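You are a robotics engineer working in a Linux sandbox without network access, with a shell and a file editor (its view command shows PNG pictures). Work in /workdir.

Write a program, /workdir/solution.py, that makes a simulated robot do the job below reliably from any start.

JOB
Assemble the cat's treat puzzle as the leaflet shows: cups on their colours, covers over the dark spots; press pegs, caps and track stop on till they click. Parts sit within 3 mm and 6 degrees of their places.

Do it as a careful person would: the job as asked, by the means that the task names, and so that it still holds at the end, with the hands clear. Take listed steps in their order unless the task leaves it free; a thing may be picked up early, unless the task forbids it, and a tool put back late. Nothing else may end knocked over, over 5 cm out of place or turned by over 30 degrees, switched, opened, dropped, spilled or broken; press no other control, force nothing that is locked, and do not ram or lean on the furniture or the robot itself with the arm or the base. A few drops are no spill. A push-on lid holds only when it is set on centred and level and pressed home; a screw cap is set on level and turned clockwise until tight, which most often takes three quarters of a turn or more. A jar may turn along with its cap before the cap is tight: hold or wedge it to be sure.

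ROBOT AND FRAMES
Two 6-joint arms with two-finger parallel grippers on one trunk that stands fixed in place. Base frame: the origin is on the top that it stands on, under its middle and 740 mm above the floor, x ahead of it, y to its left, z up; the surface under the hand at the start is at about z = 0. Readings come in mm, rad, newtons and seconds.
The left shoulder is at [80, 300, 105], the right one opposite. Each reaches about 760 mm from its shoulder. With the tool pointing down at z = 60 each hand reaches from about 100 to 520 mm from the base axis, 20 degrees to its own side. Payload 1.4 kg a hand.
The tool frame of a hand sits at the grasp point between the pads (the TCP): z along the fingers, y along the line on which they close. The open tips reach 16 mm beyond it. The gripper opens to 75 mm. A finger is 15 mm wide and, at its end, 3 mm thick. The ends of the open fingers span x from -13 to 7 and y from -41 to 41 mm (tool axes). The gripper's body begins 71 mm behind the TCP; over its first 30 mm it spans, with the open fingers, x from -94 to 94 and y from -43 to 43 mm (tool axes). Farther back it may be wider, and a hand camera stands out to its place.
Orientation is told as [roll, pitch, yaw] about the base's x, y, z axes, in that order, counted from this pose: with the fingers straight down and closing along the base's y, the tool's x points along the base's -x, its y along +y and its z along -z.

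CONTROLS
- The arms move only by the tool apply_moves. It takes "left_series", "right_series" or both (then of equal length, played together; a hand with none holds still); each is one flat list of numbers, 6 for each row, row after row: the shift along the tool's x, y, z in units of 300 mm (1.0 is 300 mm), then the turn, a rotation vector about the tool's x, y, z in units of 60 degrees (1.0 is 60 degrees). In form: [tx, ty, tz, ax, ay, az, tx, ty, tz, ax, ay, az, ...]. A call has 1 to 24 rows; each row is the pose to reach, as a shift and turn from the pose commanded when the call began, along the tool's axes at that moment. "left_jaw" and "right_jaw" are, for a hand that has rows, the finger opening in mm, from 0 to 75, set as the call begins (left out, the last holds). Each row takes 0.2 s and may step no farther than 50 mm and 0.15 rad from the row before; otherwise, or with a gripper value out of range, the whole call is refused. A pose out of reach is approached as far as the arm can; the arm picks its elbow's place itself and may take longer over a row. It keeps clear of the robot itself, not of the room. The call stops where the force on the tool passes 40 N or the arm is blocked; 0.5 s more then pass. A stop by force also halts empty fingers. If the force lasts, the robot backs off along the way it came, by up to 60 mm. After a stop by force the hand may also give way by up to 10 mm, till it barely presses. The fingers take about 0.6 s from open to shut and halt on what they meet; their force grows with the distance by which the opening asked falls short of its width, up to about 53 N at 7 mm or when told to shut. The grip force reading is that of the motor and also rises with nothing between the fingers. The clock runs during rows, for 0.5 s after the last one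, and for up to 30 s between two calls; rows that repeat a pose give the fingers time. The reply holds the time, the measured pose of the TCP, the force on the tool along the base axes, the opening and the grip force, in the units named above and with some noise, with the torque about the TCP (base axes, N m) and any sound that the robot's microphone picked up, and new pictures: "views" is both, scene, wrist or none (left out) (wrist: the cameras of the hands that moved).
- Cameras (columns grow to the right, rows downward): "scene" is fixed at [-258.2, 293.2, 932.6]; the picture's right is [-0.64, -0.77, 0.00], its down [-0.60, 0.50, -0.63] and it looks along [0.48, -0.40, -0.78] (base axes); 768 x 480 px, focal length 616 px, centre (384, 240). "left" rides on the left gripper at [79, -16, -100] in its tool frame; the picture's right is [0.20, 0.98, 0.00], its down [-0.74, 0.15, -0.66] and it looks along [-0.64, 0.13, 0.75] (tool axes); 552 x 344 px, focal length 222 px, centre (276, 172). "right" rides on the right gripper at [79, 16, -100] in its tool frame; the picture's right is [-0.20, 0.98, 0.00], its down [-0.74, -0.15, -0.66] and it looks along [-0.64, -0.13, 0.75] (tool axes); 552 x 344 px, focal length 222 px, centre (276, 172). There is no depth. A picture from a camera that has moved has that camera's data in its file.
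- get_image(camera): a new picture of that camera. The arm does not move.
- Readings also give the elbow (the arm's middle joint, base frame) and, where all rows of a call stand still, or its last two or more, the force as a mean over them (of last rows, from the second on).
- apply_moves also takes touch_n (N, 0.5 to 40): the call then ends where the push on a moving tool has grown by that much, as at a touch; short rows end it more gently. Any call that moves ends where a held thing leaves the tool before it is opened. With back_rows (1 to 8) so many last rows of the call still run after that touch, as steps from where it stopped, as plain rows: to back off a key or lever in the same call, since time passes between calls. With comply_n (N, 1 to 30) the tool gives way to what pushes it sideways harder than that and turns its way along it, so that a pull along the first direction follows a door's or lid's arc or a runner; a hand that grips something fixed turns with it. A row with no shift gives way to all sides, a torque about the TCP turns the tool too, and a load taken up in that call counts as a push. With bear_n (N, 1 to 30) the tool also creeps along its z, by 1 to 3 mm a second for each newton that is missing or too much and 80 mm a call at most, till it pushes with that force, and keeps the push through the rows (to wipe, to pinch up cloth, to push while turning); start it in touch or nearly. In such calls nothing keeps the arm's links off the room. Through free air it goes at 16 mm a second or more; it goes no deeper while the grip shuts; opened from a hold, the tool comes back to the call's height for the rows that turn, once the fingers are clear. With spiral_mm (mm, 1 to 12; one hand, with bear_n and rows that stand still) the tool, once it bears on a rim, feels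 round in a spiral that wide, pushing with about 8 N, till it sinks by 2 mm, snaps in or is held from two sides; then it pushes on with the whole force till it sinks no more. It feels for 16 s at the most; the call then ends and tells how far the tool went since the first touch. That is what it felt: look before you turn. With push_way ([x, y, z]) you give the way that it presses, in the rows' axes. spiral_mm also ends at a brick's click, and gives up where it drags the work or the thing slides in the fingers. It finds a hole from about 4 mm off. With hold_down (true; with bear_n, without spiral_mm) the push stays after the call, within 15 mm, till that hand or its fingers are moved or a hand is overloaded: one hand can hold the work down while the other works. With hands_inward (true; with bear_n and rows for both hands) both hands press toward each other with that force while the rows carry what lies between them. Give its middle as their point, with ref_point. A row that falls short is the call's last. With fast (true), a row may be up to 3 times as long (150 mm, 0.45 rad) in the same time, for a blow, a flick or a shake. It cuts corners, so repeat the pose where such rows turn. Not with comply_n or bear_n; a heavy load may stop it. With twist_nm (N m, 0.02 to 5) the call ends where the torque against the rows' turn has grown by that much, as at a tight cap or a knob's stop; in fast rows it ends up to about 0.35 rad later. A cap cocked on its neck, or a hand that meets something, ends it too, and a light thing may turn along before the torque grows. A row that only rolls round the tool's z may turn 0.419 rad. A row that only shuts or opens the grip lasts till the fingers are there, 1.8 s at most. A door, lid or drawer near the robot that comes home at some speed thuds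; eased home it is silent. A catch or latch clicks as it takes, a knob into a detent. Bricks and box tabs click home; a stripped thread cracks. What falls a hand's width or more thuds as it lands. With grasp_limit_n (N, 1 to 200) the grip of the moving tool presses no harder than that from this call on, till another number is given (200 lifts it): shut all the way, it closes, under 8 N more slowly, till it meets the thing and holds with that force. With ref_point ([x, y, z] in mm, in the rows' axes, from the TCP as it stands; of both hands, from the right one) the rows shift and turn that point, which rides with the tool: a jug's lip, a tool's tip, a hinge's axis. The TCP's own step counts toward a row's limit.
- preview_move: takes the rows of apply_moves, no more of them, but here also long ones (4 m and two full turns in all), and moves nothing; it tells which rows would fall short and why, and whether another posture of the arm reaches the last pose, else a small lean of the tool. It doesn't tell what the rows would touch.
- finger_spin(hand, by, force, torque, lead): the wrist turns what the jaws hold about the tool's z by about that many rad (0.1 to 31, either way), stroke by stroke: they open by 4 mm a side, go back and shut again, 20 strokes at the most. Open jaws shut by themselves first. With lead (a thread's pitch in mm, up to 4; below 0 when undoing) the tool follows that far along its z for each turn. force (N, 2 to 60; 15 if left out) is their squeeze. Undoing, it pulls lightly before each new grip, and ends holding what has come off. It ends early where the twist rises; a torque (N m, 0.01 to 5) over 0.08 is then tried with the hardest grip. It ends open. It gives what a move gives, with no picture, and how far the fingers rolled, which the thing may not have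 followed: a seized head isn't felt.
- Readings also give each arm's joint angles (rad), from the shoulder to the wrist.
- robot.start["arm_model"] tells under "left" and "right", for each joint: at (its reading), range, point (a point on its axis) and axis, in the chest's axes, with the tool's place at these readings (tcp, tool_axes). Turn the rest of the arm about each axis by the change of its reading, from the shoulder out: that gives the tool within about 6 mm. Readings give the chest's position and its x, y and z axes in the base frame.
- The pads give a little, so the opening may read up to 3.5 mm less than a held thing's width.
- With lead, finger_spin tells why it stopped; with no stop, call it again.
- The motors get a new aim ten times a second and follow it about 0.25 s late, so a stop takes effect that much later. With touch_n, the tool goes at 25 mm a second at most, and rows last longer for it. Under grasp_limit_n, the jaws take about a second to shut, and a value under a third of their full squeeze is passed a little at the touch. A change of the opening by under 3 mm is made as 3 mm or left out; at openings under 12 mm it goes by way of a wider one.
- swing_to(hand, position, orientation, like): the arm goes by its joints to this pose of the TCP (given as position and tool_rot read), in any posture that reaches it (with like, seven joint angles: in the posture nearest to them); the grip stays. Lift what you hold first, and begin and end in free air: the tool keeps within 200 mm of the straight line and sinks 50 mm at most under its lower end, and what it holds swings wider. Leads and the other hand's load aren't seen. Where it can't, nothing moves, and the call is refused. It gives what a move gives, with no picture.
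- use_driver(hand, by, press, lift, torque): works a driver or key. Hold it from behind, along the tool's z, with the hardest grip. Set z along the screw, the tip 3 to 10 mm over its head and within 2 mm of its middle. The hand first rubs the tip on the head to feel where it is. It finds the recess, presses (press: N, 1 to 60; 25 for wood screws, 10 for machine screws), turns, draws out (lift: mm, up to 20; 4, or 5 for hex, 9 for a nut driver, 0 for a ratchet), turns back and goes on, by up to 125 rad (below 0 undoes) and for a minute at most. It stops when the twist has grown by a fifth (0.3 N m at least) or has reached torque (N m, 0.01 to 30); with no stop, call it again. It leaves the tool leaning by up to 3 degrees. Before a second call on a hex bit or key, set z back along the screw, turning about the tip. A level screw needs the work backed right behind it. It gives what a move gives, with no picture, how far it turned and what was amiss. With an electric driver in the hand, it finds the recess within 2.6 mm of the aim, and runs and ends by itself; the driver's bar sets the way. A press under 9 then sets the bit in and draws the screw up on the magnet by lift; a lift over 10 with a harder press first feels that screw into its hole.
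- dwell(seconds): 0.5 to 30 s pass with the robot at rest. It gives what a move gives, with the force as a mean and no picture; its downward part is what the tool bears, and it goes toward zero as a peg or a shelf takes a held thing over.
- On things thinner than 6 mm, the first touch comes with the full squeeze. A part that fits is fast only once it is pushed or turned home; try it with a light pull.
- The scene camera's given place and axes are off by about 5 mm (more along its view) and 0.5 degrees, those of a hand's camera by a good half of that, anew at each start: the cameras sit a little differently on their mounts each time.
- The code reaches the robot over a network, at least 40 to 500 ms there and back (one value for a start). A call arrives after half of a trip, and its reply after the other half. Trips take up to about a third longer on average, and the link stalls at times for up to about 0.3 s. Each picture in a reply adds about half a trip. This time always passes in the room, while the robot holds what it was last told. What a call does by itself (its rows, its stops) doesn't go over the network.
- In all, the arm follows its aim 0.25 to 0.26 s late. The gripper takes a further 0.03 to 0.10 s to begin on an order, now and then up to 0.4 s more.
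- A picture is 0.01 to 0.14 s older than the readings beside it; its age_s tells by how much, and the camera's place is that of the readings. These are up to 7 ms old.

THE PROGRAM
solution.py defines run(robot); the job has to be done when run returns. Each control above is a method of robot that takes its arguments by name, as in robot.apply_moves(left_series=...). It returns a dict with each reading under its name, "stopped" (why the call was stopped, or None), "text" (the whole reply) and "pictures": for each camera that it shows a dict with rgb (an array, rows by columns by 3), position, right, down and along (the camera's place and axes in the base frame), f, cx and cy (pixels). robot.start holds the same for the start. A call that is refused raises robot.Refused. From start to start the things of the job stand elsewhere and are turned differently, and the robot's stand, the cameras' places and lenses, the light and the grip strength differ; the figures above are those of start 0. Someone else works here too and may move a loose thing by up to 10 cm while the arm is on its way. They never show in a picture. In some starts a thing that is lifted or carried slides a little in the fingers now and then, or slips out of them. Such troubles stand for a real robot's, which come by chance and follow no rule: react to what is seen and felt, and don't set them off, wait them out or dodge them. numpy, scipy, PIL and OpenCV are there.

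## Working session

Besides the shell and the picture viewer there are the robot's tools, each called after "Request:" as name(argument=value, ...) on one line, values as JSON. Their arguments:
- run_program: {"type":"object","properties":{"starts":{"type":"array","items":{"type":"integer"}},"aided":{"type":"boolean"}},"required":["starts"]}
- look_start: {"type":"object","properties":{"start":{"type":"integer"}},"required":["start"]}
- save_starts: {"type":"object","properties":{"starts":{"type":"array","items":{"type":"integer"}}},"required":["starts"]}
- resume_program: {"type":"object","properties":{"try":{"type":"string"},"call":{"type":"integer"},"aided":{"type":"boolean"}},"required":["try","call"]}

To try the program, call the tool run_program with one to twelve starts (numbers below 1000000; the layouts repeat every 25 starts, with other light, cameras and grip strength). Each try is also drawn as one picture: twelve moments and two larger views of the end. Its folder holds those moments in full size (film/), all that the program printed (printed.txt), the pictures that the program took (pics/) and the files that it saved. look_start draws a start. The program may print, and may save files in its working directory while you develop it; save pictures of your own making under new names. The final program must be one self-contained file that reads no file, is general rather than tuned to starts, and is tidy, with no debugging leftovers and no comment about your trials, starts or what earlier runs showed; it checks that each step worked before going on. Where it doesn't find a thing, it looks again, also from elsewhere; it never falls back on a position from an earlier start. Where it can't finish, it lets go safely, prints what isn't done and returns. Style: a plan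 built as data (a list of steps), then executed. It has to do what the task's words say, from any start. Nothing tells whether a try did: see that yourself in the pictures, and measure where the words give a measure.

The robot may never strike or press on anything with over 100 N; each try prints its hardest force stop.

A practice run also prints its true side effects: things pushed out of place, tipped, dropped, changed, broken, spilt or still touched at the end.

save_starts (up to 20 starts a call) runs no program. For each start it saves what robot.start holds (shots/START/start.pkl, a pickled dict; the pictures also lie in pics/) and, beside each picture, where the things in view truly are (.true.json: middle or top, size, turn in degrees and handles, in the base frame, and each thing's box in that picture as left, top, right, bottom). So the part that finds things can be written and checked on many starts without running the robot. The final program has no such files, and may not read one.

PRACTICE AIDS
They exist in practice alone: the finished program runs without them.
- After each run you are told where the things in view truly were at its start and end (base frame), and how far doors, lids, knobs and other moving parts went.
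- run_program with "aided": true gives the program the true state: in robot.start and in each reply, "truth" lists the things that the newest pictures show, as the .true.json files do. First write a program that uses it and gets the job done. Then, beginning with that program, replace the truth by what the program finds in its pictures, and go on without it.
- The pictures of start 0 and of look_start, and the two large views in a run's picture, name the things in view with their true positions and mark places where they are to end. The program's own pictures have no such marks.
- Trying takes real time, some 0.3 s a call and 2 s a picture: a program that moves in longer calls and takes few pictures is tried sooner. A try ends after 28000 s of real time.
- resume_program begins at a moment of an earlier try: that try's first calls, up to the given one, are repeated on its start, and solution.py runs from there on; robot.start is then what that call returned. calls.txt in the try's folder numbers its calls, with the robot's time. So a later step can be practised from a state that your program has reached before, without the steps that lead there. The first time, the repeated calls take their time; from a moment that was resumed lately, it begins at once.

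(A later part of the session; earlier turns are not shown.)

```bash
cd /workdir/src; cat handle.py survey.py
```

```text
from plan import *

# ---------------------------------------------------------------- taking, carrying and setting down
UPWARD = np.array([0.0, 0.0, 1.0])


class Trouble(Exception):
    """Something did not go as planned; the step is begun anew from what is seen then."""


class Shifted(Trouble):
    """The part has moved in the fingers, and its new pose there is known."""


class Hands:
    """Moves of the two arms, one at a time, and the part that is in hand.

    `taken` is its pose in the tool's frame when it was gripped, `held` the same as the newest picture has it."""

    def __init__(self, world):
        self.world, self.gauge = world, world.gauge
        self.arm = self.part = self.taken = self.held = self.width = None
        self.detour = 0

    def held_bodies(self):
        return [carry(self.held, s.points) for s in self.part.shapes] if self.part else []

    def look(self):
        return self.world.picture(self.arm, self.held_bodies())

    def use(self, hand, room):
        if self.arm is not None and self.arm.hand != hand:
            self.travel(PARKED, room, look=False)
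            self.world.arms[hand].synced = False
        self.arm = self.world.arms[hand]

    def travel(self, goal, room, jaw=None, look=True):
        """Go to these joint angles by a clear way."""
        arm = self.arm
        if not arm.synced:
            arm.sync()
        path = room.route(Hull(arm.hand, jaw or arm.opening, self.held_bodies()), arm.q, goal, self.detour)
        if path is None:
            self.detour = 0
            raise Trouble("no clear way")
        arm.follow(path, rest=int(look), look=look, jaw=jaw)
        self.check_hold()
        self.detour = (self.detour + 1) * arm.halted
        if arm.halted:
            raise Trouble("the arm was stopped on its way")

    def go(self, tool, room, jaw=None):
        goal = self.gauge.joints(self.arm.hand, tool)
        if self.gauge.margin(self.arm.hand, goal) < 0.005:
            raise Trouble("out of reach")
        self.travel(goal, room, jaw)

    def slide(self, tool, speed=14, look=False, **options):
        """Go straight to a tool pose, as far as the joints allow."""
        path = self.arm.line(tool)
        path = path[:np.r_[self.gauge.margin(self.arm.hand, path) > 0, False].argmin()]
        if len(path):
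            self.arm.follow(path, speed, rest=int(look), look=look, **options)
        self.check_hold()

    def let_go(self):
        if not self.part.mounted:
            self.part.t = self.arm.tool @ self.held
        self.part = None

    def check_hold(self):
        if self.part and self.arm.opening < self.width / 2:
            self.part.lost = not self.part.mounted
            self.let_go()
            raise Trouble("the part slipped out")

    def touch_down(self, tool, point):
        """Come down past a tool pose till something stops the hand; gives the height above that pose, or None."""
        for depth in (4.5, 9, 14):
            self.arm.nudge(shifted(tool, -depth * UPWARD), point, rows=4, free=False)
            height = -self.arm.miss(tool, point)[2]
            if height > 2.3 - depth:
                return height
        return None

    def feel_table(self, tool):
        """Set the open fingertips on the table at this tool pose, to learn its true height."""
        arm = self.arm
        tips = fingertips(arm.opening)
        level = shifted(tool, -carry(tool, tips)[:, 2].min() * UPWARD)
        self.slide(above(level, 4))
        felt = self.touch_down(level, PAD)
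        stance, tip = arm.stance(), pose(tips[carry(arm.tool, tips)[:, 2].argmin()])
        height = (arm.tool @ tip)[2, 3]
        dbg("table at %.1f" % height)  #D
        if felt is None or height > 5:
            raise Trouble("the table is not where it should be")
        self.gauge.learn_place(lambda x: stance.tool(x) @ tip, UPWARD[None], -0.2, 0.4)

    def grasp(self, part, t, hold, width):
        """Come down on a part at the pose t and shut the fingers. `hold` is the tool's pose on it."""
        arm, tool, opening = self.arm, t @ hold, self.arm.jaw
        self.slide(tool, 10)
        if arm.halted or arm.settle(tool, PAD, within=1.5, tries=2) > 3 and arm.settle(tool, PAD, within=3, tries=2) > 4:
            dbg("miss", arm.miss(tool, PAD))  #D
            raise Trouble("the hand did not get down to the part")
        squeeze = min(part.squeeze, 25) if rest_of(t) == SIDE else part.squeeze
        arm.stay(3 if squeeze > 60 else 7, jaw=0, grasp_limit_n=squeeze)
        for _ in range(3):
            if arm.reply[arm.hand + "_grip_force"] < 0.7 * min(squeeze, 40):
                arm.stay(3)
        held, self.width = inv(arm.tool) @ t, arm.opening
        dbg("grasp", (inv(tool) @ arm.tool)[:3, 3], "opening", arm.opening, arm.reply[arm.hand + "_grip_force"])  #D
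        if not width - 5 < arm.opening < width + 3:
            arm.stay(3, jaw=opening, grasp_limit_n=200)
            raise Trouble("the fingers did not close on the part")
        endwise = abs(held[1, 2]) > 0.8
        pinch = carry(held, (*part.grip[:2], part.length / 2 if endwise else carry(inv(held), PAD)[2]))
        squared = Rotation.align_vectors([held[:3, 2] * ((0, 1, 0) if endwise else (1, 0, 1))], [held[:3, 2]])[0].as_matrix()
        held = pose(pinch * (1, 0, 1), squared) @ pose(-pinch) @ held
        held = turned_to(held, (0, 1, 0)) if part.round and not endwise else held
        self.part, self.taken, self.held = part, held, held

    def pick_up(self, part, hold, width, picture):
        """Grasp and lift a part that the picture shows; for a low one, the table's height is felt first."""
        if part.middle()[2] < 14 and part.round:
            self.feel_table(part.t @ hold)
            part.t = self.world.sight_part(picture, part.shapes, part.t, (3, 3, 0.1), (0.003, 0.003, 0.05)).pose
        self.grasp(part, part.t, hold, width)
        self.slide(above(part.t @ hold, RISE), look=True)
        self.sight_held(self.look(), slack=1.0)
        self.taken = self.held

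    def sight_held(self, picture, edges=None, slack=0.5, search=True):
        """Refine the pose of the part in hand, and search for it if it is not there; True if it has moved in the fingers."""
        part, eye = self.part, inv(self.gauge.mount(self.arm.hand))
        edges = edges or part.edges

        def fit_near(held, slide, swing, start=None):
            spread = in_own_axes(held, (slide, 0.3, slide), (0.008, swing, 0.02), PAD)
            return fit_outline(picture, edges, eye @ held, spread, (3, 2, 2), start, picture.blind)

        near = fit = fit_near(self.taken, slack, 0.01)
        for swing in deg([0, -8, 8, -17, 17, -28, 28, -40, 40, -55, 55] * search):
            margin = 0.2 if swing and fit is near else 0.1
            if fit.share + margin < 1:
                held = pose(PAD, rot(1, swing)) @ pose(-PAD) @ self.taken
                other = fit_near(held, 4, 0.08 if swing else 0.01, slide_onto_edges(picture, edges, eye @ held, 12, picture.blind))
                if other.share > max(0.72, fit.share + margin) and other.agree > max(18 if swing else 11, fit.agree + 2):
                    fit = other
        dbg_held(self, picture, edges, near, fit)  #D
        before, self.held = self.held, inv(eye) @ fit.t
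        if fit is not near:
            self.taken = self.held
        return fit is not near and np.linalg.norm(carry(self.held, part.points) - carry(before, part.points), axis=1).max() > 3

    def release(self, clear=13):
        """Let go of the part where it is, and rise."""
        arm = self.arm
        self.let_go()
        arm.stay(2, jaw=self.width + clear + 2, grasp_limit_n=200)
        for _ in range(3):
            if arm.opening < arm.jaw - 2:
                arm.stay(2)
        self.slide(above(arm.tool, RISE), look=True)

    def set_down(self, t, room):
        """Put the part in hand on the table at the pose t."""
        part = self.part
        self.go(above(t @ inv(self.held), RISE * 0.7), room)
        if self.sight_held(self.look()):
            raise Shifted("the part has shifted in the fingers")
        tool = t @ inv(self.held)
        self.slide(shifted(tool, 3 * UPWARD), 10)
        height = self.touch_down(tool, PAD)
        dbg("down at", height)  #D
        if height is not None and height > 9:
            self.world.blocked.append(carry(t, part.grip))
            raise Trouble("the place is not free")
        self.release()
        rest = rest_of(part.t)
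        tilt = rest * 90 + 4 * (rest == SIDE and part.kind == "peg")
        part.t = part.resting(carry(part.t, part.grip), np.arctan2(*part.t[1::-1, 2 if rest == SIDE else 0]) + np.pi * (rest == OVER), deg(tilt))
from handle import *

# ---------------------------------------------------------------- looking round
LANDMARKS = np.array([(*place, 0) for place in [*WELLS.values(), *POSTS, STOP_HOLE, PINS[0], (-170, TRACK), (-83, TRACK), (145, -70)]])


class Survey:
    """Views of the table from the hands' cameras, and how often each patch of it has been seen."""

    def __init__(self, hands):
        self.hands, self.world, self.gauge = hands, hands.world, hands.gauge
        self.views = []
        self.random = np.random.default_rng(0)

    def lay_out(self):
        """The patches of the table where a loose part may lie."""
        cells = block(np.arange(0, 700, 30.0), self.gauge.x[-2] + np.arange(-630, 631, 30.0), (10,))
        self.cells = cells[Room(self.world).height(cells, 0) < 45]
        self.seen = np.zeros(len(self.cells))

    def in_sight(self, hand, cameras, points):
        """From 0 to 1 for each camera pose and point: how well the point shows there."""
        lens = Picture(self.world.robot.start["pictures"][hand])
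        mask = self.world.gripper_mask(lens, hand, 75)
        seen_at = carry(inv(cameras), points)
        pixels, far = lens.project(seen_at), np.linalg.norm(seen_at, axis=-1)
        steep = (cameras[:, None, 2, 3] - points[:, 2]) / far
        return lens.inside(pixels, 14) * (lens.at(mask, pixels) == 0) * (seen_at[..., 2] > 0) * ramp(far, 560, 380) * ramp(steep, 0.35, 0.65)

    def stands(self, hand, room):
        """Postures from which a hand's camera looks down on the table."""
        q = self.random.uniform((-2.0, -0.7, 0.7, -0.4, -0.7, -1.95), (2.0, 1.2, 2.6, 1.43, 0.7, 1.95), (16000, 6))
        tools, mount = self.gauge.tool(hand, q), self.gauge.mount(hand)
        q = q[(tools[:, 2, 3] > 95) & (tools[:, 2, 3] < 280) & (tools[:, 2, :3] @ mount[:3, 2] < -0.55) & (tools[:, 2, 2] < -0.6)]
        below, nearby, gap = room.clearance(Hull(hand, 75), q)
        q = q[(below > 15) & (nearby > 5) & (gap > 35)]
        return q, self.gauge.tool(hand, q) @ mount

    def view(self, q, room, reach=0):
        hands = self.hands
        hands.travel(q, room, jaw=75)
        picture = hands.look()
        fit = self.world.sight_board(picture, reach)
        self.views.append(picture)
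        self.seen += self.in_sight(hands.arm.hand, picture.stance.camera()[None], self.cells)[0]
        return picture, fit

    def calibrate(self, hand, room):
        """Look at the board from postures that differ as much as they can."""
        self.hands.use(hand, room)
        q, cameras = self.stands(hand, room)
        shows = self.in_sight(hand, cameras, carry(self.gauge.board(), LANDMARKS)).mean(1)
        covers = self.in_sight(hand, cameras, self.cells)
        novelty, good = np.full(len(q), 1.0), 0
        for _ in range(12):
            worth = ramp(shows / shows.max(), 0.15, 0.75) * novelty * (1 + covers @ 0.3 ** self.seen / 150) if good > 1 else shows * np.minimum(novelty, 0.6)
            k = worth.argmax()
            novelty = np.minimum(novelty if good else 9, np.linalg.norm((q - q[k]) * (1, 1.5, 1, 1, 1, 0.5), axis=1))
            picture, fit = self.view(q[k], room, np.inf if good < 1 else 0 if fit.trusted else 15)
            dbg(hand, "cal", fit.agree, fit.seen)  #D
            good += fit.trusted
            if good <= 2:
                self.world.sight_fingers(self.hands.arm, picture)
            if good == 6:
                return
        raise Trouble("the board was not seen well enough")

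    def sweep(self, hand, room, wanted, least):
        """Take the view that shows most of the wanted patches, if it shows enough of them."""
        q, cameras = self.stands(hand, room)
        worth = self.in_sight(hand, cameras, self.cells) @ wanted
        if worth.max() < least:
            return None
        self.hands.use(hand, room)
        return self.view(q[worth.argmax()], room)[0]

    def find_board(self):
        """A first fix from the scene camera; the leaflet may stand anywhere behind the board."""
        scene = Picture(self.world.robot.start["pictures"]["scene"])
        yaw = match_board(scene, scene.place, deg(np.arange(0, 360, 8)))[3]
        self.gauge.set_board(*match_board(scene, scene.place, yaw + deg(np.arange(-6, 7, 2)))[1:])
        self.lay_out()
        self.world.leaflet = [pose((505, self.gauge.x[-2] + side, 0)) for side in (-130, 130)]

    def find_leaflet(self, room):
        sheet = carry(pose((545, self.gauge.x[-2], 0), rot(1, deg(28))), block((0,), (-180, -60, 60, 180), (30, 110, 190)))

        def shows(picture):
            seen_at = carry(inv(picture.stance.camera()), sheet)
            pixels = picture.project(seen_at)
            return (picture.inside(pixels) & (picture.at(picture.hidden, pixels) == 0) & (seen_at[:, 2] > 50)).sum()

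        q, cameras = self.stands(self.hands.arm.hand, room)
        seen_at = carry(inv(cameras), sheet)
        self.view(q[(self.views[-1].inside(self.views[-1].project(seen_at), 10) & (seen_at[..., 1] < 0)).sum(1).argmax()], room)
        self.hands.travel(PARKED, room, look=False)
        scene = Picture(self.world.robot.get_image(camera="scene")["pictures"]["scene"])
        views = [(p, p.stance.camera()) for p in sorted(self.views, key=shows)[-3:]] + [(scene, scene.place)]
        leaflet, match = match_leaflet(views, self.gauge.x[-2])
        dbg("leaflet", leaflet[:2, 3], match)  #D
        if match > 0.35:
            self.world.leaflet = [leaflet]

    def take_stock(self, counts):
        """Calibrate both arms on the board, look over the whole table and list the parts, `counts` of each colour."""
        self.find_board()
        room = Room(self.world, floor=55)
        hands = sorted(HANDS, key=lambda hand: -abs(ARM_BASE[hand][1] - self.gauge.x[-2]))
        self.hands.use(hands[1], room)
        for hand in hands:
            self.calibrate(hand, room)
            for _ in range(5):
                if self.sweep(hand, room, ramp(self.seen, 1.4, 0.3), 14) is None:
                    break
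        self.find_leaflet(room)
        sightings = [part for picture in self.views for part in spot(self.world, picture, counts)]
        for colour, count in counts.items():
            self.world.parts += [p for p in tally(sightings, colour, self.world.parts)[:count] if p.worth > 0.3 or p.kind == "cup"]
        dbg_stock(self)  #D
        self.views.clear()

    def search(self, colour, near, refuted):
        """Look for a part that is not where it should be: round that place first, then everywhere."""
        world, room = self.world, Room(self.world, floor=55)
        self.lay_out()
        pictures, sightings = [self.hands.look()], []
        others = [p for p in world.loose() if not p.lost]
        for radius, enough in ((220, 0.8), (220, 1.8), (2000, 0.8), (2000, 1.8)):
            for hand in sorted(HANDS, key=lambda hand: hand != self.hands.arm.hand):
                for _ in range(6):
                    sightings += [p for picture in pictures for p in spot(world, picture, [colour], fallen=True)]
                    found = [p for p in tally(sightings, colour, others) if all(np.linalg.norm(p.middle() - place) > 12 for place in refuted)]
                    dbg("search", colour, [(p.middle().round(), round(p.worth, 2)) for p in found[:3]])  #D
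                    if found and found[0].worth > (0.7 if enough < 1 else 0.35):
                        return found[0]
                    wanted = (self.seen < enough) * (np.linalg.norm((self.cells - near)[:, :2], axis=1) < radius)
                    picture = self.sweep(hand, room, wanted, 5)
                    pictures = [picture] if picture else []
                    self.views.clear()
                    if not pictures:
                        break
        return None
```

```bash
cd /workdir/src; cat fitting.py job.py
```

```text
from survey import *

# ---------------------------------------------------------------- putting a part into its place on the board
FLEX = 0.135  # mm that the arm bends for each newton, unseen by its readings


class Fitter:
    """Ways to mount the part in hand. Each takes the part's goal, a pose in the board's frame."""

    def __init__(self, hands):
        self.hands, self.world, self.gauge = hands, hands.world, hands.gauge
        self.bias = np.zeros(3)

    def on_board(self):
        """The pose of the part in hand in the board's frame."""
        return shifted(inv(self.gauge.board()) @ self.hands.arm.tool @ self.hands.held, self.bias)

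    def place(self, goal):
        """Where the part is, from its goal along the board's axes."""
        return (self.on_board() - goal)[:3, 3]

    def tool_for(self, goal, offset):
        return self.gauge.board() @ shifted(goal, offset - self.bias) @ inv(self.hands.held)

    def learn_height(self, above):
        """Take in a touch that came this much early. A camera errs mostly along its line of sight."""
        sight = (self.on_board() - inv(self.gauge.board()) @ self.hands.arm.stance().camera())[:3, 3]
        self.bias = self.bias - 0.6 * np.clip(above, -4, 4) * unit(sight) / min(unit(sight)[2], -0.6)

    def look(self, search=True):
        """See anew where the board lies and how the part sits in the fingers."""
        hands = self.hands
        picture = hands.look()
        moved = hands.part and hands.sight_held(picture, self.world.in_place(hands.part, self.on_board(), picture), search=search)
        for doubt, reach in ((0.5, 0), (6, 20), (50, np.inf)):
            self.gauge.loosen_board(doubt)
            fit = self.world.sight_board(picture, reach)
            dbg_board(self, picture, fit, reach)  #D
            if fit.trusted and moved:
                raise Shifted("the part has shifted in the fingers")
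            if fit.trusted:
                return picture
        raise Trouble("the board is not in sight")

    def hover(self, goal, offset, room):
        self.bias, self.hands.arm.clicks = np.zeros(3), 0
        for _ in range(2):
            self.hands.go(self.tool_for(goal, offset), room)
            self.look()
            if np.linalg.norm(self.place(goal) - offset) < 12:
                break

    def sink(self, goal, mouth, seat):
        """Let the part bear lightly on its place and stir it where it sticks; True once it has come down to its seat."""
        arm, point = self.hands.arm, self.hands.held[:3, 3]
        arm.dip(point, self.place(goal)[2] - mouth + 5.5)
        level, deep, stirred = mouth, seat + 1 + 0.15 * (mouth - seat), False
        for _ in range(10):
            self.hands.check_hold()
            height = self.place(goal)[2]
            dbg("  sink", self.place(goal), "stirred" * stirred, dbg_true(self))  #D
            if arm.clicks or height < deep:
                return True
            if height < level - 2.2:
                level, stirred = height, False
                arm.nudge(shifted(arm.tool, -min(height - seat + 4, 8) * UPWARD), point, rows=3, free=False)
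            elif not stirred and not arm.halted:
                stirred, firm = True, seat > 0 and height < seat + 6.5
                deep = max(deep, height - 1.6) if firm else deep
                arm.stir(point, 4.5, 12 * firm)
            else:
                break
        if level == mouth:
            self.learn_height(height - mouth + 0.8)
        return False

    def ways_in(self, goal, mouth, seat):
        """Try the likeliest spots, and yield when the part goes in. It meets the board `mouth` above its goal and sinks to `seat`."""
        hands, arm = self.hands, self.hands.arm
        spots = block(*[np.arange(-5, 5.1, 0.4)] * 2, (0,))
        caught = ramp(np.linalg.norm(spots[:, None] - spots, axis=-1), 2.2, 0.4)
        odds = np.exp(-np.linalg.norm(spots, axis=1) / 0.7)
        for _ in range(8):
            spot = spots[(caught @ odds).argmax()]
            for _ in range(3):
                hands.slide(self.tool_for(goal, spot + (0, 0, mouth + 3.5)), 10, look=True)
                self.look()
                off, tilt = self.place(goal) - spot, np.arccos(min(self.on_board()[2, 2], 1))
                if 1.2 < off[2] - mouth < 7 and np.linalg.norm(off[:2]) < 4 and tilt < deg(2.5):
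                    break
            arm.trim(hands.held[:3, 3], carry(self.gauge.board(), goal[:3, 3] - self.bias + spot + (0, 0, mouth - 0.5)))
            dbg("aimed", spot[:2], self.place(goal), "tilt", np.degrees(tilt), "bias", self.bias)  #D
            if self.sink(goal, mouth, seat):
                if not arm.clicks:
                    self.look(search=False)
                off = self.place(goal)
                dbg("in", off, dbg_true(self))  #D
                if arm.clicks or (np.linalg.norm(off[:2]) < 4 and off[2] < mouth - 1.5 * (seat == 0)):
                    yield
            odds *= 1 - 0.8 * caught[(caught @ odds).argmax()]
            arm.dip(hands.held[:3, 3], min(self.place(goal)[2] - mouth, 0) - 3)
        raise Trouble("the part found no way in")

    def press(self, goal):
        """Push the part down harder and harder, till it clicks or has gone too far; then ease off."""
        arm = self.hands.arm
        give, force = arm.give(self.hands.held[:3, 3]), 0
        for stronger in (12, 19, 25, 30, 35, 39, 43):
            if arm.clicks or arm.halted or self.place(goal)[2] < -4 - 1.3 * FLEX * force or arm.reply[arm.hand + "_ft_force"][2] > 35:
                break
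            arm.send(arm.centred() + give * np.linspace(force, stronger, 3)[1:, None], free=False)
            force = stronger
            dbg("press", force, self.place(goal), arm.reply[arm.hand + "_ft_force"], arm.clicks, dbg_true(self))  #D
        if force:
            arm.send([arm.centred() - give * force / 8] * 2, free=False)
        return arm.clicks > 0

    def leave(self, part, t):
        """Let go of a part that should now have the pose t on the board; True if it is seen there or near by."""
        if self.hands.part:
            self.hands.release(9)
        part.t, part.mounted, part.lost = t, True, False
        return self.inspect(part, self.look())

    def inspect(self, part, picture):
        """Fit a mounted part in a picture; False if it is not seen."""
        board, edges = self.gauge.board(), self.world.in_place(part, part.t, picture)
        fit = self.world.sight_part(picture, edges, board @ part.t, (3, 3, 0.4), (0.01, 0.01, 0.08), 10)
        body = picture.cover([carry(fit.t, s.points) for s in edges]) > picture.blind * 9
        coloured = likeness(picture.hsv[body], part.colour).mean() if body.sum() > 1 else 0
        dbg_done(self, picture, part, fit, edges, coloured)  #D
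        if fit.share < 0.4 or fit.agree < 15 or coloured < 0.4:
            return False
        if fit.share > 0.62 or not part.round:
            part.t = inv(board) @ fit.pose
        return True

    def snap_on(self, goal, room, mouth, seat):
        """Set the part on its pin and press it home."""
        part = self.hands.part
        self.hover(goal, (0, 0, mouth + 18), room)
        for _ in self.ways_in(goal, mouth, seat):
            if self.press(goal):
                break
        self.leave(part, goal)
        part.t = goal

    def drop_in(self, goal, room, mouth, lead=0):
        """Lower the part into a loose fit; a thinner pin may lead the way, from `lead` above the mouth."""
        part = self.hands.part
        self.hover(goal, (0, 0, mouth + lead + 15), room)
        if lead:
            self.hands.slide(self.tool_for(goal, (0, 0, mouth + lead + 3)), 10)
        next(self.ways_in(goal, mouth, 0))
        self.hands.touch_down(self.tool_for(goal, self.place(goal) * (1, 1, 0)), self.hands.held[:3, 3])
        if not self.leave(part, goal) or np.linalg.norm((part.t - goal)[:2, 3]) > 3.5:
            part.t, part.mounted = self.gauge.board() @ part.t, False
            raise Trouble("the part is not seated")

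    def slide_in(self, goal, room, entry):
        """Set the part on the board at `entry` along the track, and push it from there to its goal."""
        hands, start = self.hands, entry - goal[0, 3]
        self.hover(goal, (start, 0, 22), room)
        hands.slide(self.tool_for(goal, (start, 0, 3)), 10)
        height = hands.touch_down(self.tool_for(goal, (start, 0, 0)), hands.held[:3, 3])
        dbg("slider down", height)  #D
        if height is None:
            raise Trouble("the board was not felt")
        self.learn_height(height + 0.3)
        self.slide_along(goal)

    def shove(self, goal, along, side=0.0):
        """Slide the part in hand over the board to a place, and see where it has got to."""
        self.hands.slide(self.tool_for(goal, (along, side, -0.3)), 6, look=True, free=False)
        self.look(search=False)
        dbg("shoved", along, side, self.place(goal), dbg_true(self))  #D
        return self.place(goal)

    def enter(self, goal):
        """Push a slider between the rails, making up for how far the hand strays to the side; True once it is in."""
        mouth, lead = TRACK_MOUTH - goal[0, 3], 0.0
        for side in (0, 0, 0, 1.2, -1.2):
            if self.place(goal)[0] > mouth - 3.5 and not self.hands.arm.halted:
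                if abs(self.shove(goal, mouth + 4, side + lead)[1] - side - lead) > 0.9:
                    self.hands.arm.nudge(self.tool_for(goal, (mouth + 4, side + lead, -0.3)), self.hands.held[:3, 3], free=False)
                lead -= 0.6 * np.clip(self.shove(goal, mouth - 9, side + lead)[1] - side, -2, 2)
        return self.place(goal)[0] <= mouth - 3.5

    def slide_along(self, goal):
        """Push a slider along the track toward its goal in short strokes, as far as it goes freely, and leave it."""
        part, stuck, short, entered = self.hands.part, 0, 0, True
        with suppress(Trouble):
            entered = self.enter(goal)
            along = self.place(goal)[0] * entered
            while abs(along) > 0.9 and stuck < 2 and not self.hands.arm.halted:
                aim = along - np.clip(along, -20, 12 if along + goal[0, 3] > -5 or stuck >= 1 else 25)
                stuck += 0.05 + 0.6 * (abs(along) < 3)
                aim -= np.sign(along) * min(0.6 * short, 3) * (aim == 0)
                heading, along = np.sign(along), self.shove(goal, aim)[0]
                short = max(heading * (along - aim), 0)
                if short > 7:
                    stuck, short = stuck + 1, 0
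                    along = self.shove(goal, along + 2 * heading)[0]
        if not entered:
            part.mounted = False
            self.hands.slide(self.tool_for(goal, (TRACK_MOUTH + 9 - goal[0, 3], 0, 0)), 6, free=False)
            raise Trouble("the slider does not go between the rails")
        self.leave(part, shifted(goal, self.place(goal) * (1, 1, 0)))

    def swing(self, goal):
        """Turn a cover about its post to its goal, and leave it."""
        hands = self.hands
        hands.slide(self.tool_for(goal, (0, 0, 0)), 5, free=False)
        hands.arm.settle(self.tool_for(goal, (0, 0, 0)), PAD, within=1.0, tries=2, free=False)
        self.leave(hands.part, goal)
from fitting import *

# ---------------------------------------------------------------- the job
PLAN = (  # in the leaflet's order: name, colour, place on the board, the way to mount it and its measures
    [(f"slider {n + 1}", "teal", (u, TRACK, 0), Fitter.slide_in, dict(entry=29)) for n, u in enumerate((-127.6, -83, -38.4))]
    + [("track stop", "black", (*STOP_HOLE, -14), Fitter.snap_on, dict(mouth=14, seat=3.5))]
    + [(f"cover {n + 1}", "purple", (*post, 0), Fitter.drop_in, dict(mouth=7.7, lead=8.8)) for n, post in enumerate(POSTS)]
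    + [(f"cap {n + 1}", "white", (*post, 9), Fitter.snap_on, dict(mouth=7.5, seat=2.5)) for n, post in enumerate(POSTS)]
    + [(f"peg {n + 1}", "orange", (*pin, 0), Fitter.snap_on, dict(mouth=7.8, seat=3.3)) for n, pin in enumerate(PINS)]
    + [(f"{colour} cup", colour, (*well, -14), Fitter.drop_in, dict(mouth=14)) for colour, well in WELLS.items()])
ATTEMPTS = 12


def goals_of(part):
    """The first place on the board for a part of this colour."""
    return [pose(step[2]) for step in PLAN if step[1] == part.colour][:1]


class Job:
    def __init__(self, robot):
        self.world = World(robot)
        self.hands = Hands(self.world)
        self.survey, self.fitter = Survey(self.hands), Fitter(self.hands)
        self.random = np.random.default_rng(0)
        self.refuted, self.chosen, self.retake = [], None, False
        self.troubles = (Trouble, robot.Refused, ValueError)

    def best(self, options, part):
        """The cheapest option; the more often the part has failed, the more the choice varies."""
        if not options:
            raise Trouble("there is no way to move the part")
        return min(options, key=lambda o: o[0] + 2 * min(part.failures, 4) * self.random.random())

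    def find(self, colour, lost=None):
        """Search for a part of this colour, in place of one that has got lost."""
        found = self.survey.search(colour, lost.middle() if lost else self.world.gauge.board()[:3, 3], self.refuted)
        self.world.parts = [p for p in self.world.parts if p is not lost] + [found] * bool(found)
        if found is None:
            raise Trouble("no such part was found")
        found.fallen = True
        return found

    def choose(self, colour):
        """A loose part of this colour. Whatever has got lost is searched for first."""
        if self.hands.part and self.hands.part.colour != colour:
            self.put_away()
        if self.hands.part:
            return self.hands.part
        found = [self.find(part.colour, part) for part in self.world.loose() if part.lost]
        parts = [p for p in found if p.colour == colour] or self.world.loose(colour) or [self.find(colour)]
        return min(parts, key=lambda p: (p.failures // 2, rest_of(p.t) != UP, np.linalg.norm(p.middle() - self.hands.arm.tool[:3, 3])))

    def recognise(self, part, picture):
        """Fit a loose part in a close view. In doubt, try every way of lying; tell the ends of a round one apart."""
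        def fit_at(t, shapes, reach):
            return self.world.sight_part(picture, shapes, t, (8, 8, 0.2), (0.003, 0.003, 0.2), reach)

        guesses = [part.t]
        if part.kind == "slider" or (part.kind == "peg" and rest_of(part.t) == SIDE):
            middle = part.middle() * (1, 1, 0)
            guesses.append(pose(middle, rot(2, np.pi if part.round else np.pi / 2)) @ pose(-middle) @ part.t)
        fits = [fit_at(t, part.shapes, 22) for t in guesses]
        fit = max(fits, key=lambda f: f.agree)
        if fit.agree > 8 and (fit.share < 0.75 or part.failures or part.fallen):
            middle = part.points.mean(0)
            others = [fit_at(shifted(t, (carry(fit.pose, middle) - carry(t, middle)) * (1, 1, 0)), part.edges, 12)
                      for t in part.rests(True, carry(part.t, part.points)[:, 2].min())]
            other = max(others, key=lambda f: f.share * (f.agree > 20))
            if other.share > max(0.7, fit_at(fit.pose, part.edges, 0).share + 0.1):
                fit = other
                fits.append(fit)  #D
        dbg_part(self, picture, part, fits, fit)  #D
        if fit.share < 0.45 or fit.agree < 20:
            self.refuted.append(part.middle())
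            part.lost = True
            raise Trouble("the part is not where it was")
        part.t = turned_to(fit.pose, part.t[:3, 1]) if part.round and rest_of(fit.pose) != SIDE else fit.pose
        if (part.kind == "stop" or (part.fallen and part.kind in ("cap", "cup"))) and wrong_way_round(picture, part, fit.t):
            part.t = part.t @ pose((0, 0, part.length), rot(1, np.pi))

    def take(self, part, picks):
        """Look at the part from close by and, if it lies as was thought, pick it up in the best of these ways."""
        hands, room = self.hands, Room(self.world)
        cost, hand, tool, width, opening = self.best([(o[0] + 1.5 * (o[1] != hands.arm.hand), *o[1:]) for o in picks], part)
        hold = inv(part.t) @ tool
        dbg("take", hand, "cost %.1f" % cost, "lean %.0f roll %.0f open %.0f" % (*np.degrees(np.arcsin(tool[2, :2])), opening), part.middle(), rest_of(part.t))  #D
        hands.use(hand, room)
        hands.go(above(tool, RISE), room, opening)
        picture = hands.look()
        self.recognise(part, picture)
        shift, turn = np.linalg.norm(untwist(inv(tool) @ part.t @ hold).reshape(2, 3), axis=1)
        clear = Room(self.world, [part]).posture_costs(Hull(hand, opening), (part.t @ hold)[None])[0] < np.inf
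        if (shift < 14 and turn < 0.25) if clear else (shift < 1.5 and turn < 0.03):
            if shift > 4 or turn > 0.1:
                hands.slide(above(part.t @ hold, RISE * 0.8))
            hands.pick_up(part, hold, width, picture)

    def put_away(self, far_from=()):
        """Set the part in hand down on a free spot."""
        hands = self.hands
        transfer = Transfer(self.world, hands.part, goals_of(hands.part), far_from=far_from)
        hands.set_down(self.best([o for o in transfer.puts(hands.arm.hand, hands.held) if not o[1]], hands.part)[2], transfer.room)

    def make_room(self, part, goals):
        """Carry off a loose part that keeps the hand from this one."""
        def apart(other):
            return np.linalg.norm(other.middle() - part.middle())

        near = sorted((p for p in self.world.loose() if p is not part and apart(p) < 260), key=apart)
        for group in [[p] for p in near] + [near]:
            if Transfer(self.world, part, goals, without=group).picks():
                for other in group:
                    picks = Transfer(self.world, other, goals_of(other)).picks()
                    if picks:
                        self.take(other, picks)
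                        return self.hands.part and self.put_away([part.middle()])
        raise Trouble("there is no way to take the part")

    def fetch(self, part, goals):
        """Get a part into a hold from which it can be mounted, standing it up or handing it over by way of the table."""
        hands, transfer = self.hands, None
        for _ in range(16):
            if transfer is None or rest_of(part.t) not in transfer.rests:
                transfer = Transfer(self.world, part, goals)
            if hands.part:
                _, final, t = self.best([o for o in transfer.puts(hands.arm.hand, hands.held) if not (o[1] and self.retake)], part)
                if final:
                    return t, transfer.room
                hands.set_down(t, transfer.room)
            elif picks := transfer.picks():
                self.retake = False
                self.take(part, picks)
            else:
                self.make_room(part, goals)
                transfer = None
        raise Trouble("no good hold was found")

    def mount(self, colour, place, way, measures):
        part = self.chosen = self.choose(colour)
        goals = course_of(pose((measures["entry"], *place[1:])), pose(place)) if "entry" in measures else [pose(place)]
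        turn, room = self.fetch(part, goals)
        part.goal = goals[-1] @ turn
        way(self.fitter, part.goal, room, **measures)
        self.refuted.clear()
        return part

    def straighten(self, part, just_seen):
        """See that a slider or a cover is at its goal; if it is not, take it by its knob and bring it there."""
        hands, fitter = self.hands, self.fitter
        holds = np.concatenate([hold_of(part, YAWS, deg(lean)) for lean in (-15, 0, 15)])

        def off():
            u, v, _ = carry(part.t, part.grip) - carry(part.goal, part.grip)
            return np.hypot(u, v * (0.4 if part.kind == "slider" else 1)) > 1.8

        if just_seen and not off():
            return
        room = Room(self.world, [part])
        costs = [board_costs(room, hand, part, course_of(part.t, part.goal)[:, None] @ holds) + 3 * (hand != hands.arm.hand) for hand in HANDS]
        _, hand, hold = self.best([(costs[n][k], HANDS[n], holds[k]) for n, k in np.argwhere(np.isfinite(costs))], part)
        hands.use(hand, room)
        hands.go(above(self.world.gauge.board() @ part.t @ hold, RISE), Room(self.world), part.width + 12)
        if not fitter.inspect(part, fitter.look()):
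            raise Trouble("the part is not seen at its place")
        if off():
            hands.grasp(part, self.world.gauge.board() @ part.t, hold, part.width)
            fitter.bias = np.zeros(3)
            (fitter.slide_along if part.kind == "slider" else fitter.swing)(part.goal)
        if off():
            raise Trouble("the part is still off its place")

    def recover(self):
        """Get the hand clear after a trouble."""
        hands = self.hands
        with suppress(*self.troubles):
            if hands.part and hands.part.mounted:
                return hands.release(9)
            if not hands.part:
                hands.arm.stay(2, jaw=max(hands.arm.opening, 25), grasp_limit_n=200)
            hands.slide(shifted(hands.arm.tool, UPWARD * np.clip(110 - hands.arm.tool[2, 3], 5, 45)), look=True)

    def do(self, name, colour, place, way, measures):
        """Mount the part of a step unless it is on the board, and see that it sits right; False if that keeps failing."""
        dbg_step(self, name)  #D
        for _ in range(ATTEMPTS):
            there = [p for p in self.world.parts if p.mounted and np.allclose(p.goal[:3, 3], place) and p.colour == colour]
            self.chosen = there[0] if there else None
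            try:
                part = self.chosen or self.mount(colour, place, way, measures)
                if not part.round:
                    self.straighten(part, just_seen=not there)
                return True
            except self.troubles as trouble:
                print(f"{name}: {trouble}")
                dbg_trace(trouble)  #D
                dbg("TROUBLE", trouble)  #D
                self.retake = self.retake or not isinstance(trouble, Shifted)
                if self.chosen:
                    self.chosen.failures += 1
                self.recover()
        return False

    def finish(self):
        """Set down what is still in hand, and get the hands clear."""
        hands = self.hands
        for attempt in range(7):
            with suppress(*self.troubles):
                if hands.part and attempt < 4:
                    self.put_away()
                elif hands.part:
                    hands.slide(shifted(hands.arm.tool, -hands.arm.tool[2, 3] * UPWARD), touch_n=10)
                    hands.release()
                return hands.travel(PARKED, Room(self.world), look=False)
            self.recover()


def run(robot):
    robot = dbg_wrap(robot)  #D
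    job, left = Job(robot), list(PLAN)
    job, left = dbg_resume(job, PLAN)  #D
    colours = [step[1] for step in PLAN]
    try:
        job.survey.take_stock({colour: colours.count(colour) for colour in (*WELLS, "teal", "purple", "orange", "black", "white")})
        while left and job.do(*left[0]):
            left.pop(0)
        left = left or [step for step in PLAN if not job.do(*step)]
    except job.troubles as trouble:
        print(trouble)
    job.finish()
    print("not done: " + ", ".join(step[0] for step in left) if left else "the puzzle is assembled")
    dbg_end(job)  #D
```

```bash
cd /workdir/src; cat debug.py; cat ../tmp/mock.py | head -80; cat ../tmp/d.sh; cat ../build.py; cat head.txt
```

```text
"""development only"""
import sys,time,pickle,os,numpy as np
np.set_printoptions(precision=1,suppress=True,linewidth=200)
class _S: robot=None; f=None; n=0; only=None; pics=True
def dbg(*a):
    if _S.robot is None: return
    if _S.f is None: _S.f=open('dbg.txt','w',buffering=1)
    print('%d'%_S.robot.n,*[round(float(x),1) if isinstance(x,(float,np.floating)) else x for x in a],file=_S.f)
class _Log:
    def __init__(s,r): s._r=r; s.start=r.start; s.Refused=r.Refused; s.n=0; s.truth=r.start.get('truth'); s.out=open('calls.pkl','wb'); s.clock=0
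    def __getattr__(s,name):
        f=getattr(s._r,name)
        def g(**k):
            try: o=f(**k)
            except s.Refused as e: dbg('REFUSED',name,e); raise
            s.n+=1; s.clock=o.get('clock',s.clock)
            s.truth=o.get('truth') or s.truth
            pickle.dump(dict(n=s.n,name=name,args=k,o={a:b for a,b in o.items() if a not in('pictures',)}),s.out); s.out.flush()
            extra=' / '.join(l for l in o.get('text','').split('\n') if not l.startswith(('clock','left_','right_','chest','picture','left:','right:','scene:')) and l.strip())
            if o.get('stopped') or 'heard' in extra or 'out of reach' in extra: dbg('   !!',o.get('stopped') or '',extra[:200])
            return o
        return g
def dbg_wrap(r):
    _S.robot=_Log(r)
    if getattr(_S,'resume',None): _S.robot.start=pickle.load(open('/workdir/shots/0/start.pkl','rb'))
    return _S.robot
def dbg_plan(P): return [s for k,s in enumerate(P) if _S.only is None or k in _S.only]
def _shot(pic,items,tag):
    if not _S.pics or _S.robot is None: return
    import cv2; from see import outline,carry
    im=cv2.resize((pic.rgb*255).astype(np.uint8),None,fx=2,fy=2,interpolation=cv2.INTER_CUBIC)
    for S,t,hid in items:
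        pts,n,o=outline(pic,S,t,hid)
        for p in pic.project(carry(t,pts)): cv2.circle(im,tuple(np.round((p+.5)*2-.5).astype(int).tolist()),0,(255,0,255),-1)
    os.makedirs('o',exist_ok=True); cv2.imwrite('o/%04d_%s.jpg'%(_S.robot.n,tag),im[::-1,::-1,::-1],[cv2.IMWRITE_JPEG_QUALITY,92])
def _keep(pic,tag,**k):
    if not _S.pics or _S.robot is None: return
    os.makedirs('k',exist_ok=True); st=pic.stance
    pickle.dump(dict(rgb=(pic.rgb*255).round().astype(np.uint8),f=pic.f,centre=pic.centre,gripper=np.packbits(pic.blind>0),camera=st.camera(),mount=st.gauge.mount(st.hand),board=st.gauge.board(),truth=_S.robot.truth,**k),open('k/%04d_%s.pkl'%(_S.robot.n,tag),'wb'))
def _near(kind,c):
    T=[t for t in _S.robot.truth or [] if kind in t['name']]
    return min(T,key=lambda t:np.linalg.norm(np.array(t['centre'])-c)) if T else None
def _centre(part,t):
    from kin import carry
    return carry(t,(23*(part.kind=='cover'),0,part.length/2))
def _board():
    from kin import pose,rot
    b=_near('board',0); _S.B=pose((*b['centre'][:2],30),rot(2,np.radians(b['yaw']))) if b else getattr(_S,'B',None); return _S.B
def _true(part,c,goal):
    from kin import carry,inv
    t=_near(part.kind,c); B=_board()
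    return 'true %s t%s'%(carry(inv(B),t['centre'])-_centre(part,goal),t['tilt'])+(' y%.0f'%((t['yaw']-np.degrees(np.arctan2(B[1,0],B[0,0]))+90)%180-90) if not part.round else '') if t and B is not None else ''
def dbg_true(F):
    H=F.hands
    return _true(H.part,_centre(H.part,H.arm.tool@H.held),H.part.goal) if H.part and _S.robot.truth else ''
def dbg_held(H,pic,shapes,near,fit):
    from see import untwist,inv,carry
    from plan import PAD
    eye=inv(H.gauge.mount(H.arm.hand)); g=eye@H.taken; m=inv(eye)@fit.t@inv(H.taken)
    dbg('held %d/%d'%(near.agree,near.seen),carry(m,PAD)-PAD,np.degrees(untwist(m)[3:]),'SLID %d/%d'%(fit.agree,fit.seen) if fit is not near else '')
    _S.item=(shapes,fit.t,pic.blind); _shot(pic,[_S.item],'held'); _keep(pic,'held',kind=H.part.kind,colour=H.part.colour,guess=g,doubt=0)
def dbg_step(J,name):
    dbg('=====',name,'clock %.0f cpu %.0f'%(_S.robot.clock,time.process_time()))
    os.makedirs('s',exist_ok=True)
    class P(pickle.Pickler):
        def persistent_id(s,o): return 'robot' if o is _S.robot else 'start' if o is _S.robot.start else None
    f='s/%04d.pkl'%_S.robot.n
    if not os.path.exists(f):
        J.survey.__dict__.pop('take_stock',None)
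        with open(f,'wb') as o: P(o).dump((J,name,{k:v for k,v in _S.robot.start.items()}))
def dbg_resume(J,P):
    if _S.only is not None: P[:]=[s for k,s in enumerate(P) if k in _S.only]+[]
    left=list(P)
    if not getattr(_S,'resume',None): return J,left
    class U(pickle.Unpickler):
        def persistent_load(s,k): return _S.robot if k=='robot' else _S.robot.start
    J,name,start=U(open(_S.resume,'rb')).load(); _S.robot.start=start; _S.robot.n=int(_S.resume[-8:-4]); J.survey.take_stock=lambda c:None
    return J,left[[s[0] for s in left].index(name):]
def dbg_end(J): dbg('END clock %.0f cpu %.0f'%(_S.robot.clock,time.process_time()))
def dbg_board(F,pic,fit,reach):
    from find import BOARD
    dbg('board %d/%d'%(fit.agree,fit.seen),reach or '',F.gauge.x[-3:]*(1,1,57.3))
    if F.hands.part or not fit.trusted: _shot(pic,[(BOARD,fit.t,pic.hidden)]+[_S.item]*bool(F.hands.part),'held')
def dbg_part(J,pic,part,fits,f):
    c=_centre(part,f.pose); t=_near(part.kind,c) if _S.robot else None
    dbg('part',['%d/%d'%(f.agree,f.seen) for f in fits],(f.pose-part.t)[:3,3],'axis %.0f'%np.degrees(np.arctan2(*f.pose[1::-1,2 if abs(f.pose[2,2])<.7 else 0])),('true',c-t['centre'],t['yaw'],t['tilt']) if t else '')
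    _shot(pic,[(part.shapes,f.t,pic.blind)],'part'); _keep(pic,'part',kind=part.kind,colour=part.colour,guess=part.t,t=f.t)
def dbg_done(J,pic,part,fit,edges,col):
    from see import inv,carry; from find import BOARD
    B=J.world.gauge.board()
    dbg('DONE %d/%d c%.2f'%(fit.agree,fit.seen,col),carry(inv(B)@fit.pose,part.grip)-carry(part.goal,part.grip),_true(part,_centre(part,B@part.t),part.goal) if _S.robot.truth else '')
    _shot(pic,[(edges,fit.t,pic.blind),(BOARD,inv(pic.stance.camera())@B,pic.hidden)],'done'); _keep(pic,'done',kind=part.kind,colour=part.colour,guess=B@part.t)
def dbg_stock(S):
    dbg('stock',' '.join('%s(%.0f,%.0f)%.1f'%(p.colour[:3],*p.middle()[:2],p.worth) for p in S.world.parts),len(S.views),'views clock %.0f cpu %.0f'%(_S.robot.clock,time.process_time()))
def dbg_trace(e):
    import traceback
    if isinstance(e,ValueError): print(''.join(traceback.format_exception(e)[-4:]))
"kinematic mock: smoke-test motion code"
from st import *
class Mock:
    class Refused(Exception): pass
    def __init__(s,J): s.J=J; s.start=J.world.robot.start
    def apply_moves(s,**k):
        h='left' if 'left_series' in k else 'right'; a=s.J.world.arms[h]; r=np.reshape(k[h+'_series'],(-1,6)); assert len(r)<=24 and np.isfinite(r).all()
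        aim=joints_for(h,forward(h,a.aim)@twist(r[-1]*np.repeat([300,np.pi/3],3))); t=forward(h,aim-a.droop(aim)); o=dict(a.reply)
        o.update({h+'_position':t[:3,3],h+'_tool_rot':Rotation.from_matrix(t[:3,:3]@DOWN).as_euler('xyz'),'stopped':None,'text':''}); print('rows',len(r),t[:3,3]); return o
#!/bin/bash
# d.sh RUN a b [exclude-regex]
awk -v a=$2 -v b=$3 '$1>=a && $1<=b' /workdir/runs/$1/dbg.txt | grep -v "${4:-XXXX}" | sed 's/\[ */[/g; s/  */ /g; s/ \]/]/g; s/np.float64//g' | cut -c1-${W:-150}
"build.py [out]: concatenate src into one file"
import re,sys,ast
names='kin see models arm find world spot room plan handle survey fitting job'.split()
body=[]
for n in names:
    for l in open(f'/workdir/src/{n}.py').read().split('\n'):
        if l.endswith('#D') or re.match(r'(from \w[\w.]* import|import )',l): continue
        body.append(l)
    body.append('')
head=open('/workdir/src/head.txt').read()
text=head+'\n'.join(body)
text=re.sub(r'\n+# -{20,}','\n\n\n# '+'-'*64,text); text=re.sub(r'\n{4,}','\n\n\n',text).rstrip()+'\n'
tree=ast.parse(text); assert 'dbg' not in text
defs=[n.name for n in ast.walk(tree) if isinstance(n,(ast.FunctionDef,ast.ClassDef))]+[t.id for n in tree.body if isinstance(n,ast.Assign) for t in n.targets if isinstance(t,ast.Name)]
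print('unused:',[d for d in defs if len(re.findall(r'\b%s\b'%d,text))<2],'lines',text.count('\n'),'longest',max(map(len,text.split('\n'))))
open(sys.argv[1] if len(sys.argv)>1 else '/workdir/solution.py','w').write(text)
"""Assembles the cat's treat puzzle.

The hands' cameras calibrate the arms on the board and find the loose parts. The steps of PLAN are then done in the
leaflet's order: a part is fetched (stood up or handed over by way of the table where need be), guided to its place by
sight, felt into it, and checked by its click or in a picture. A step that goes wrong is begun anew from what is seen."""
from contextlib import suppress

import cv2
import numpy as np
from scipy.spatial.transform import Rotation
```

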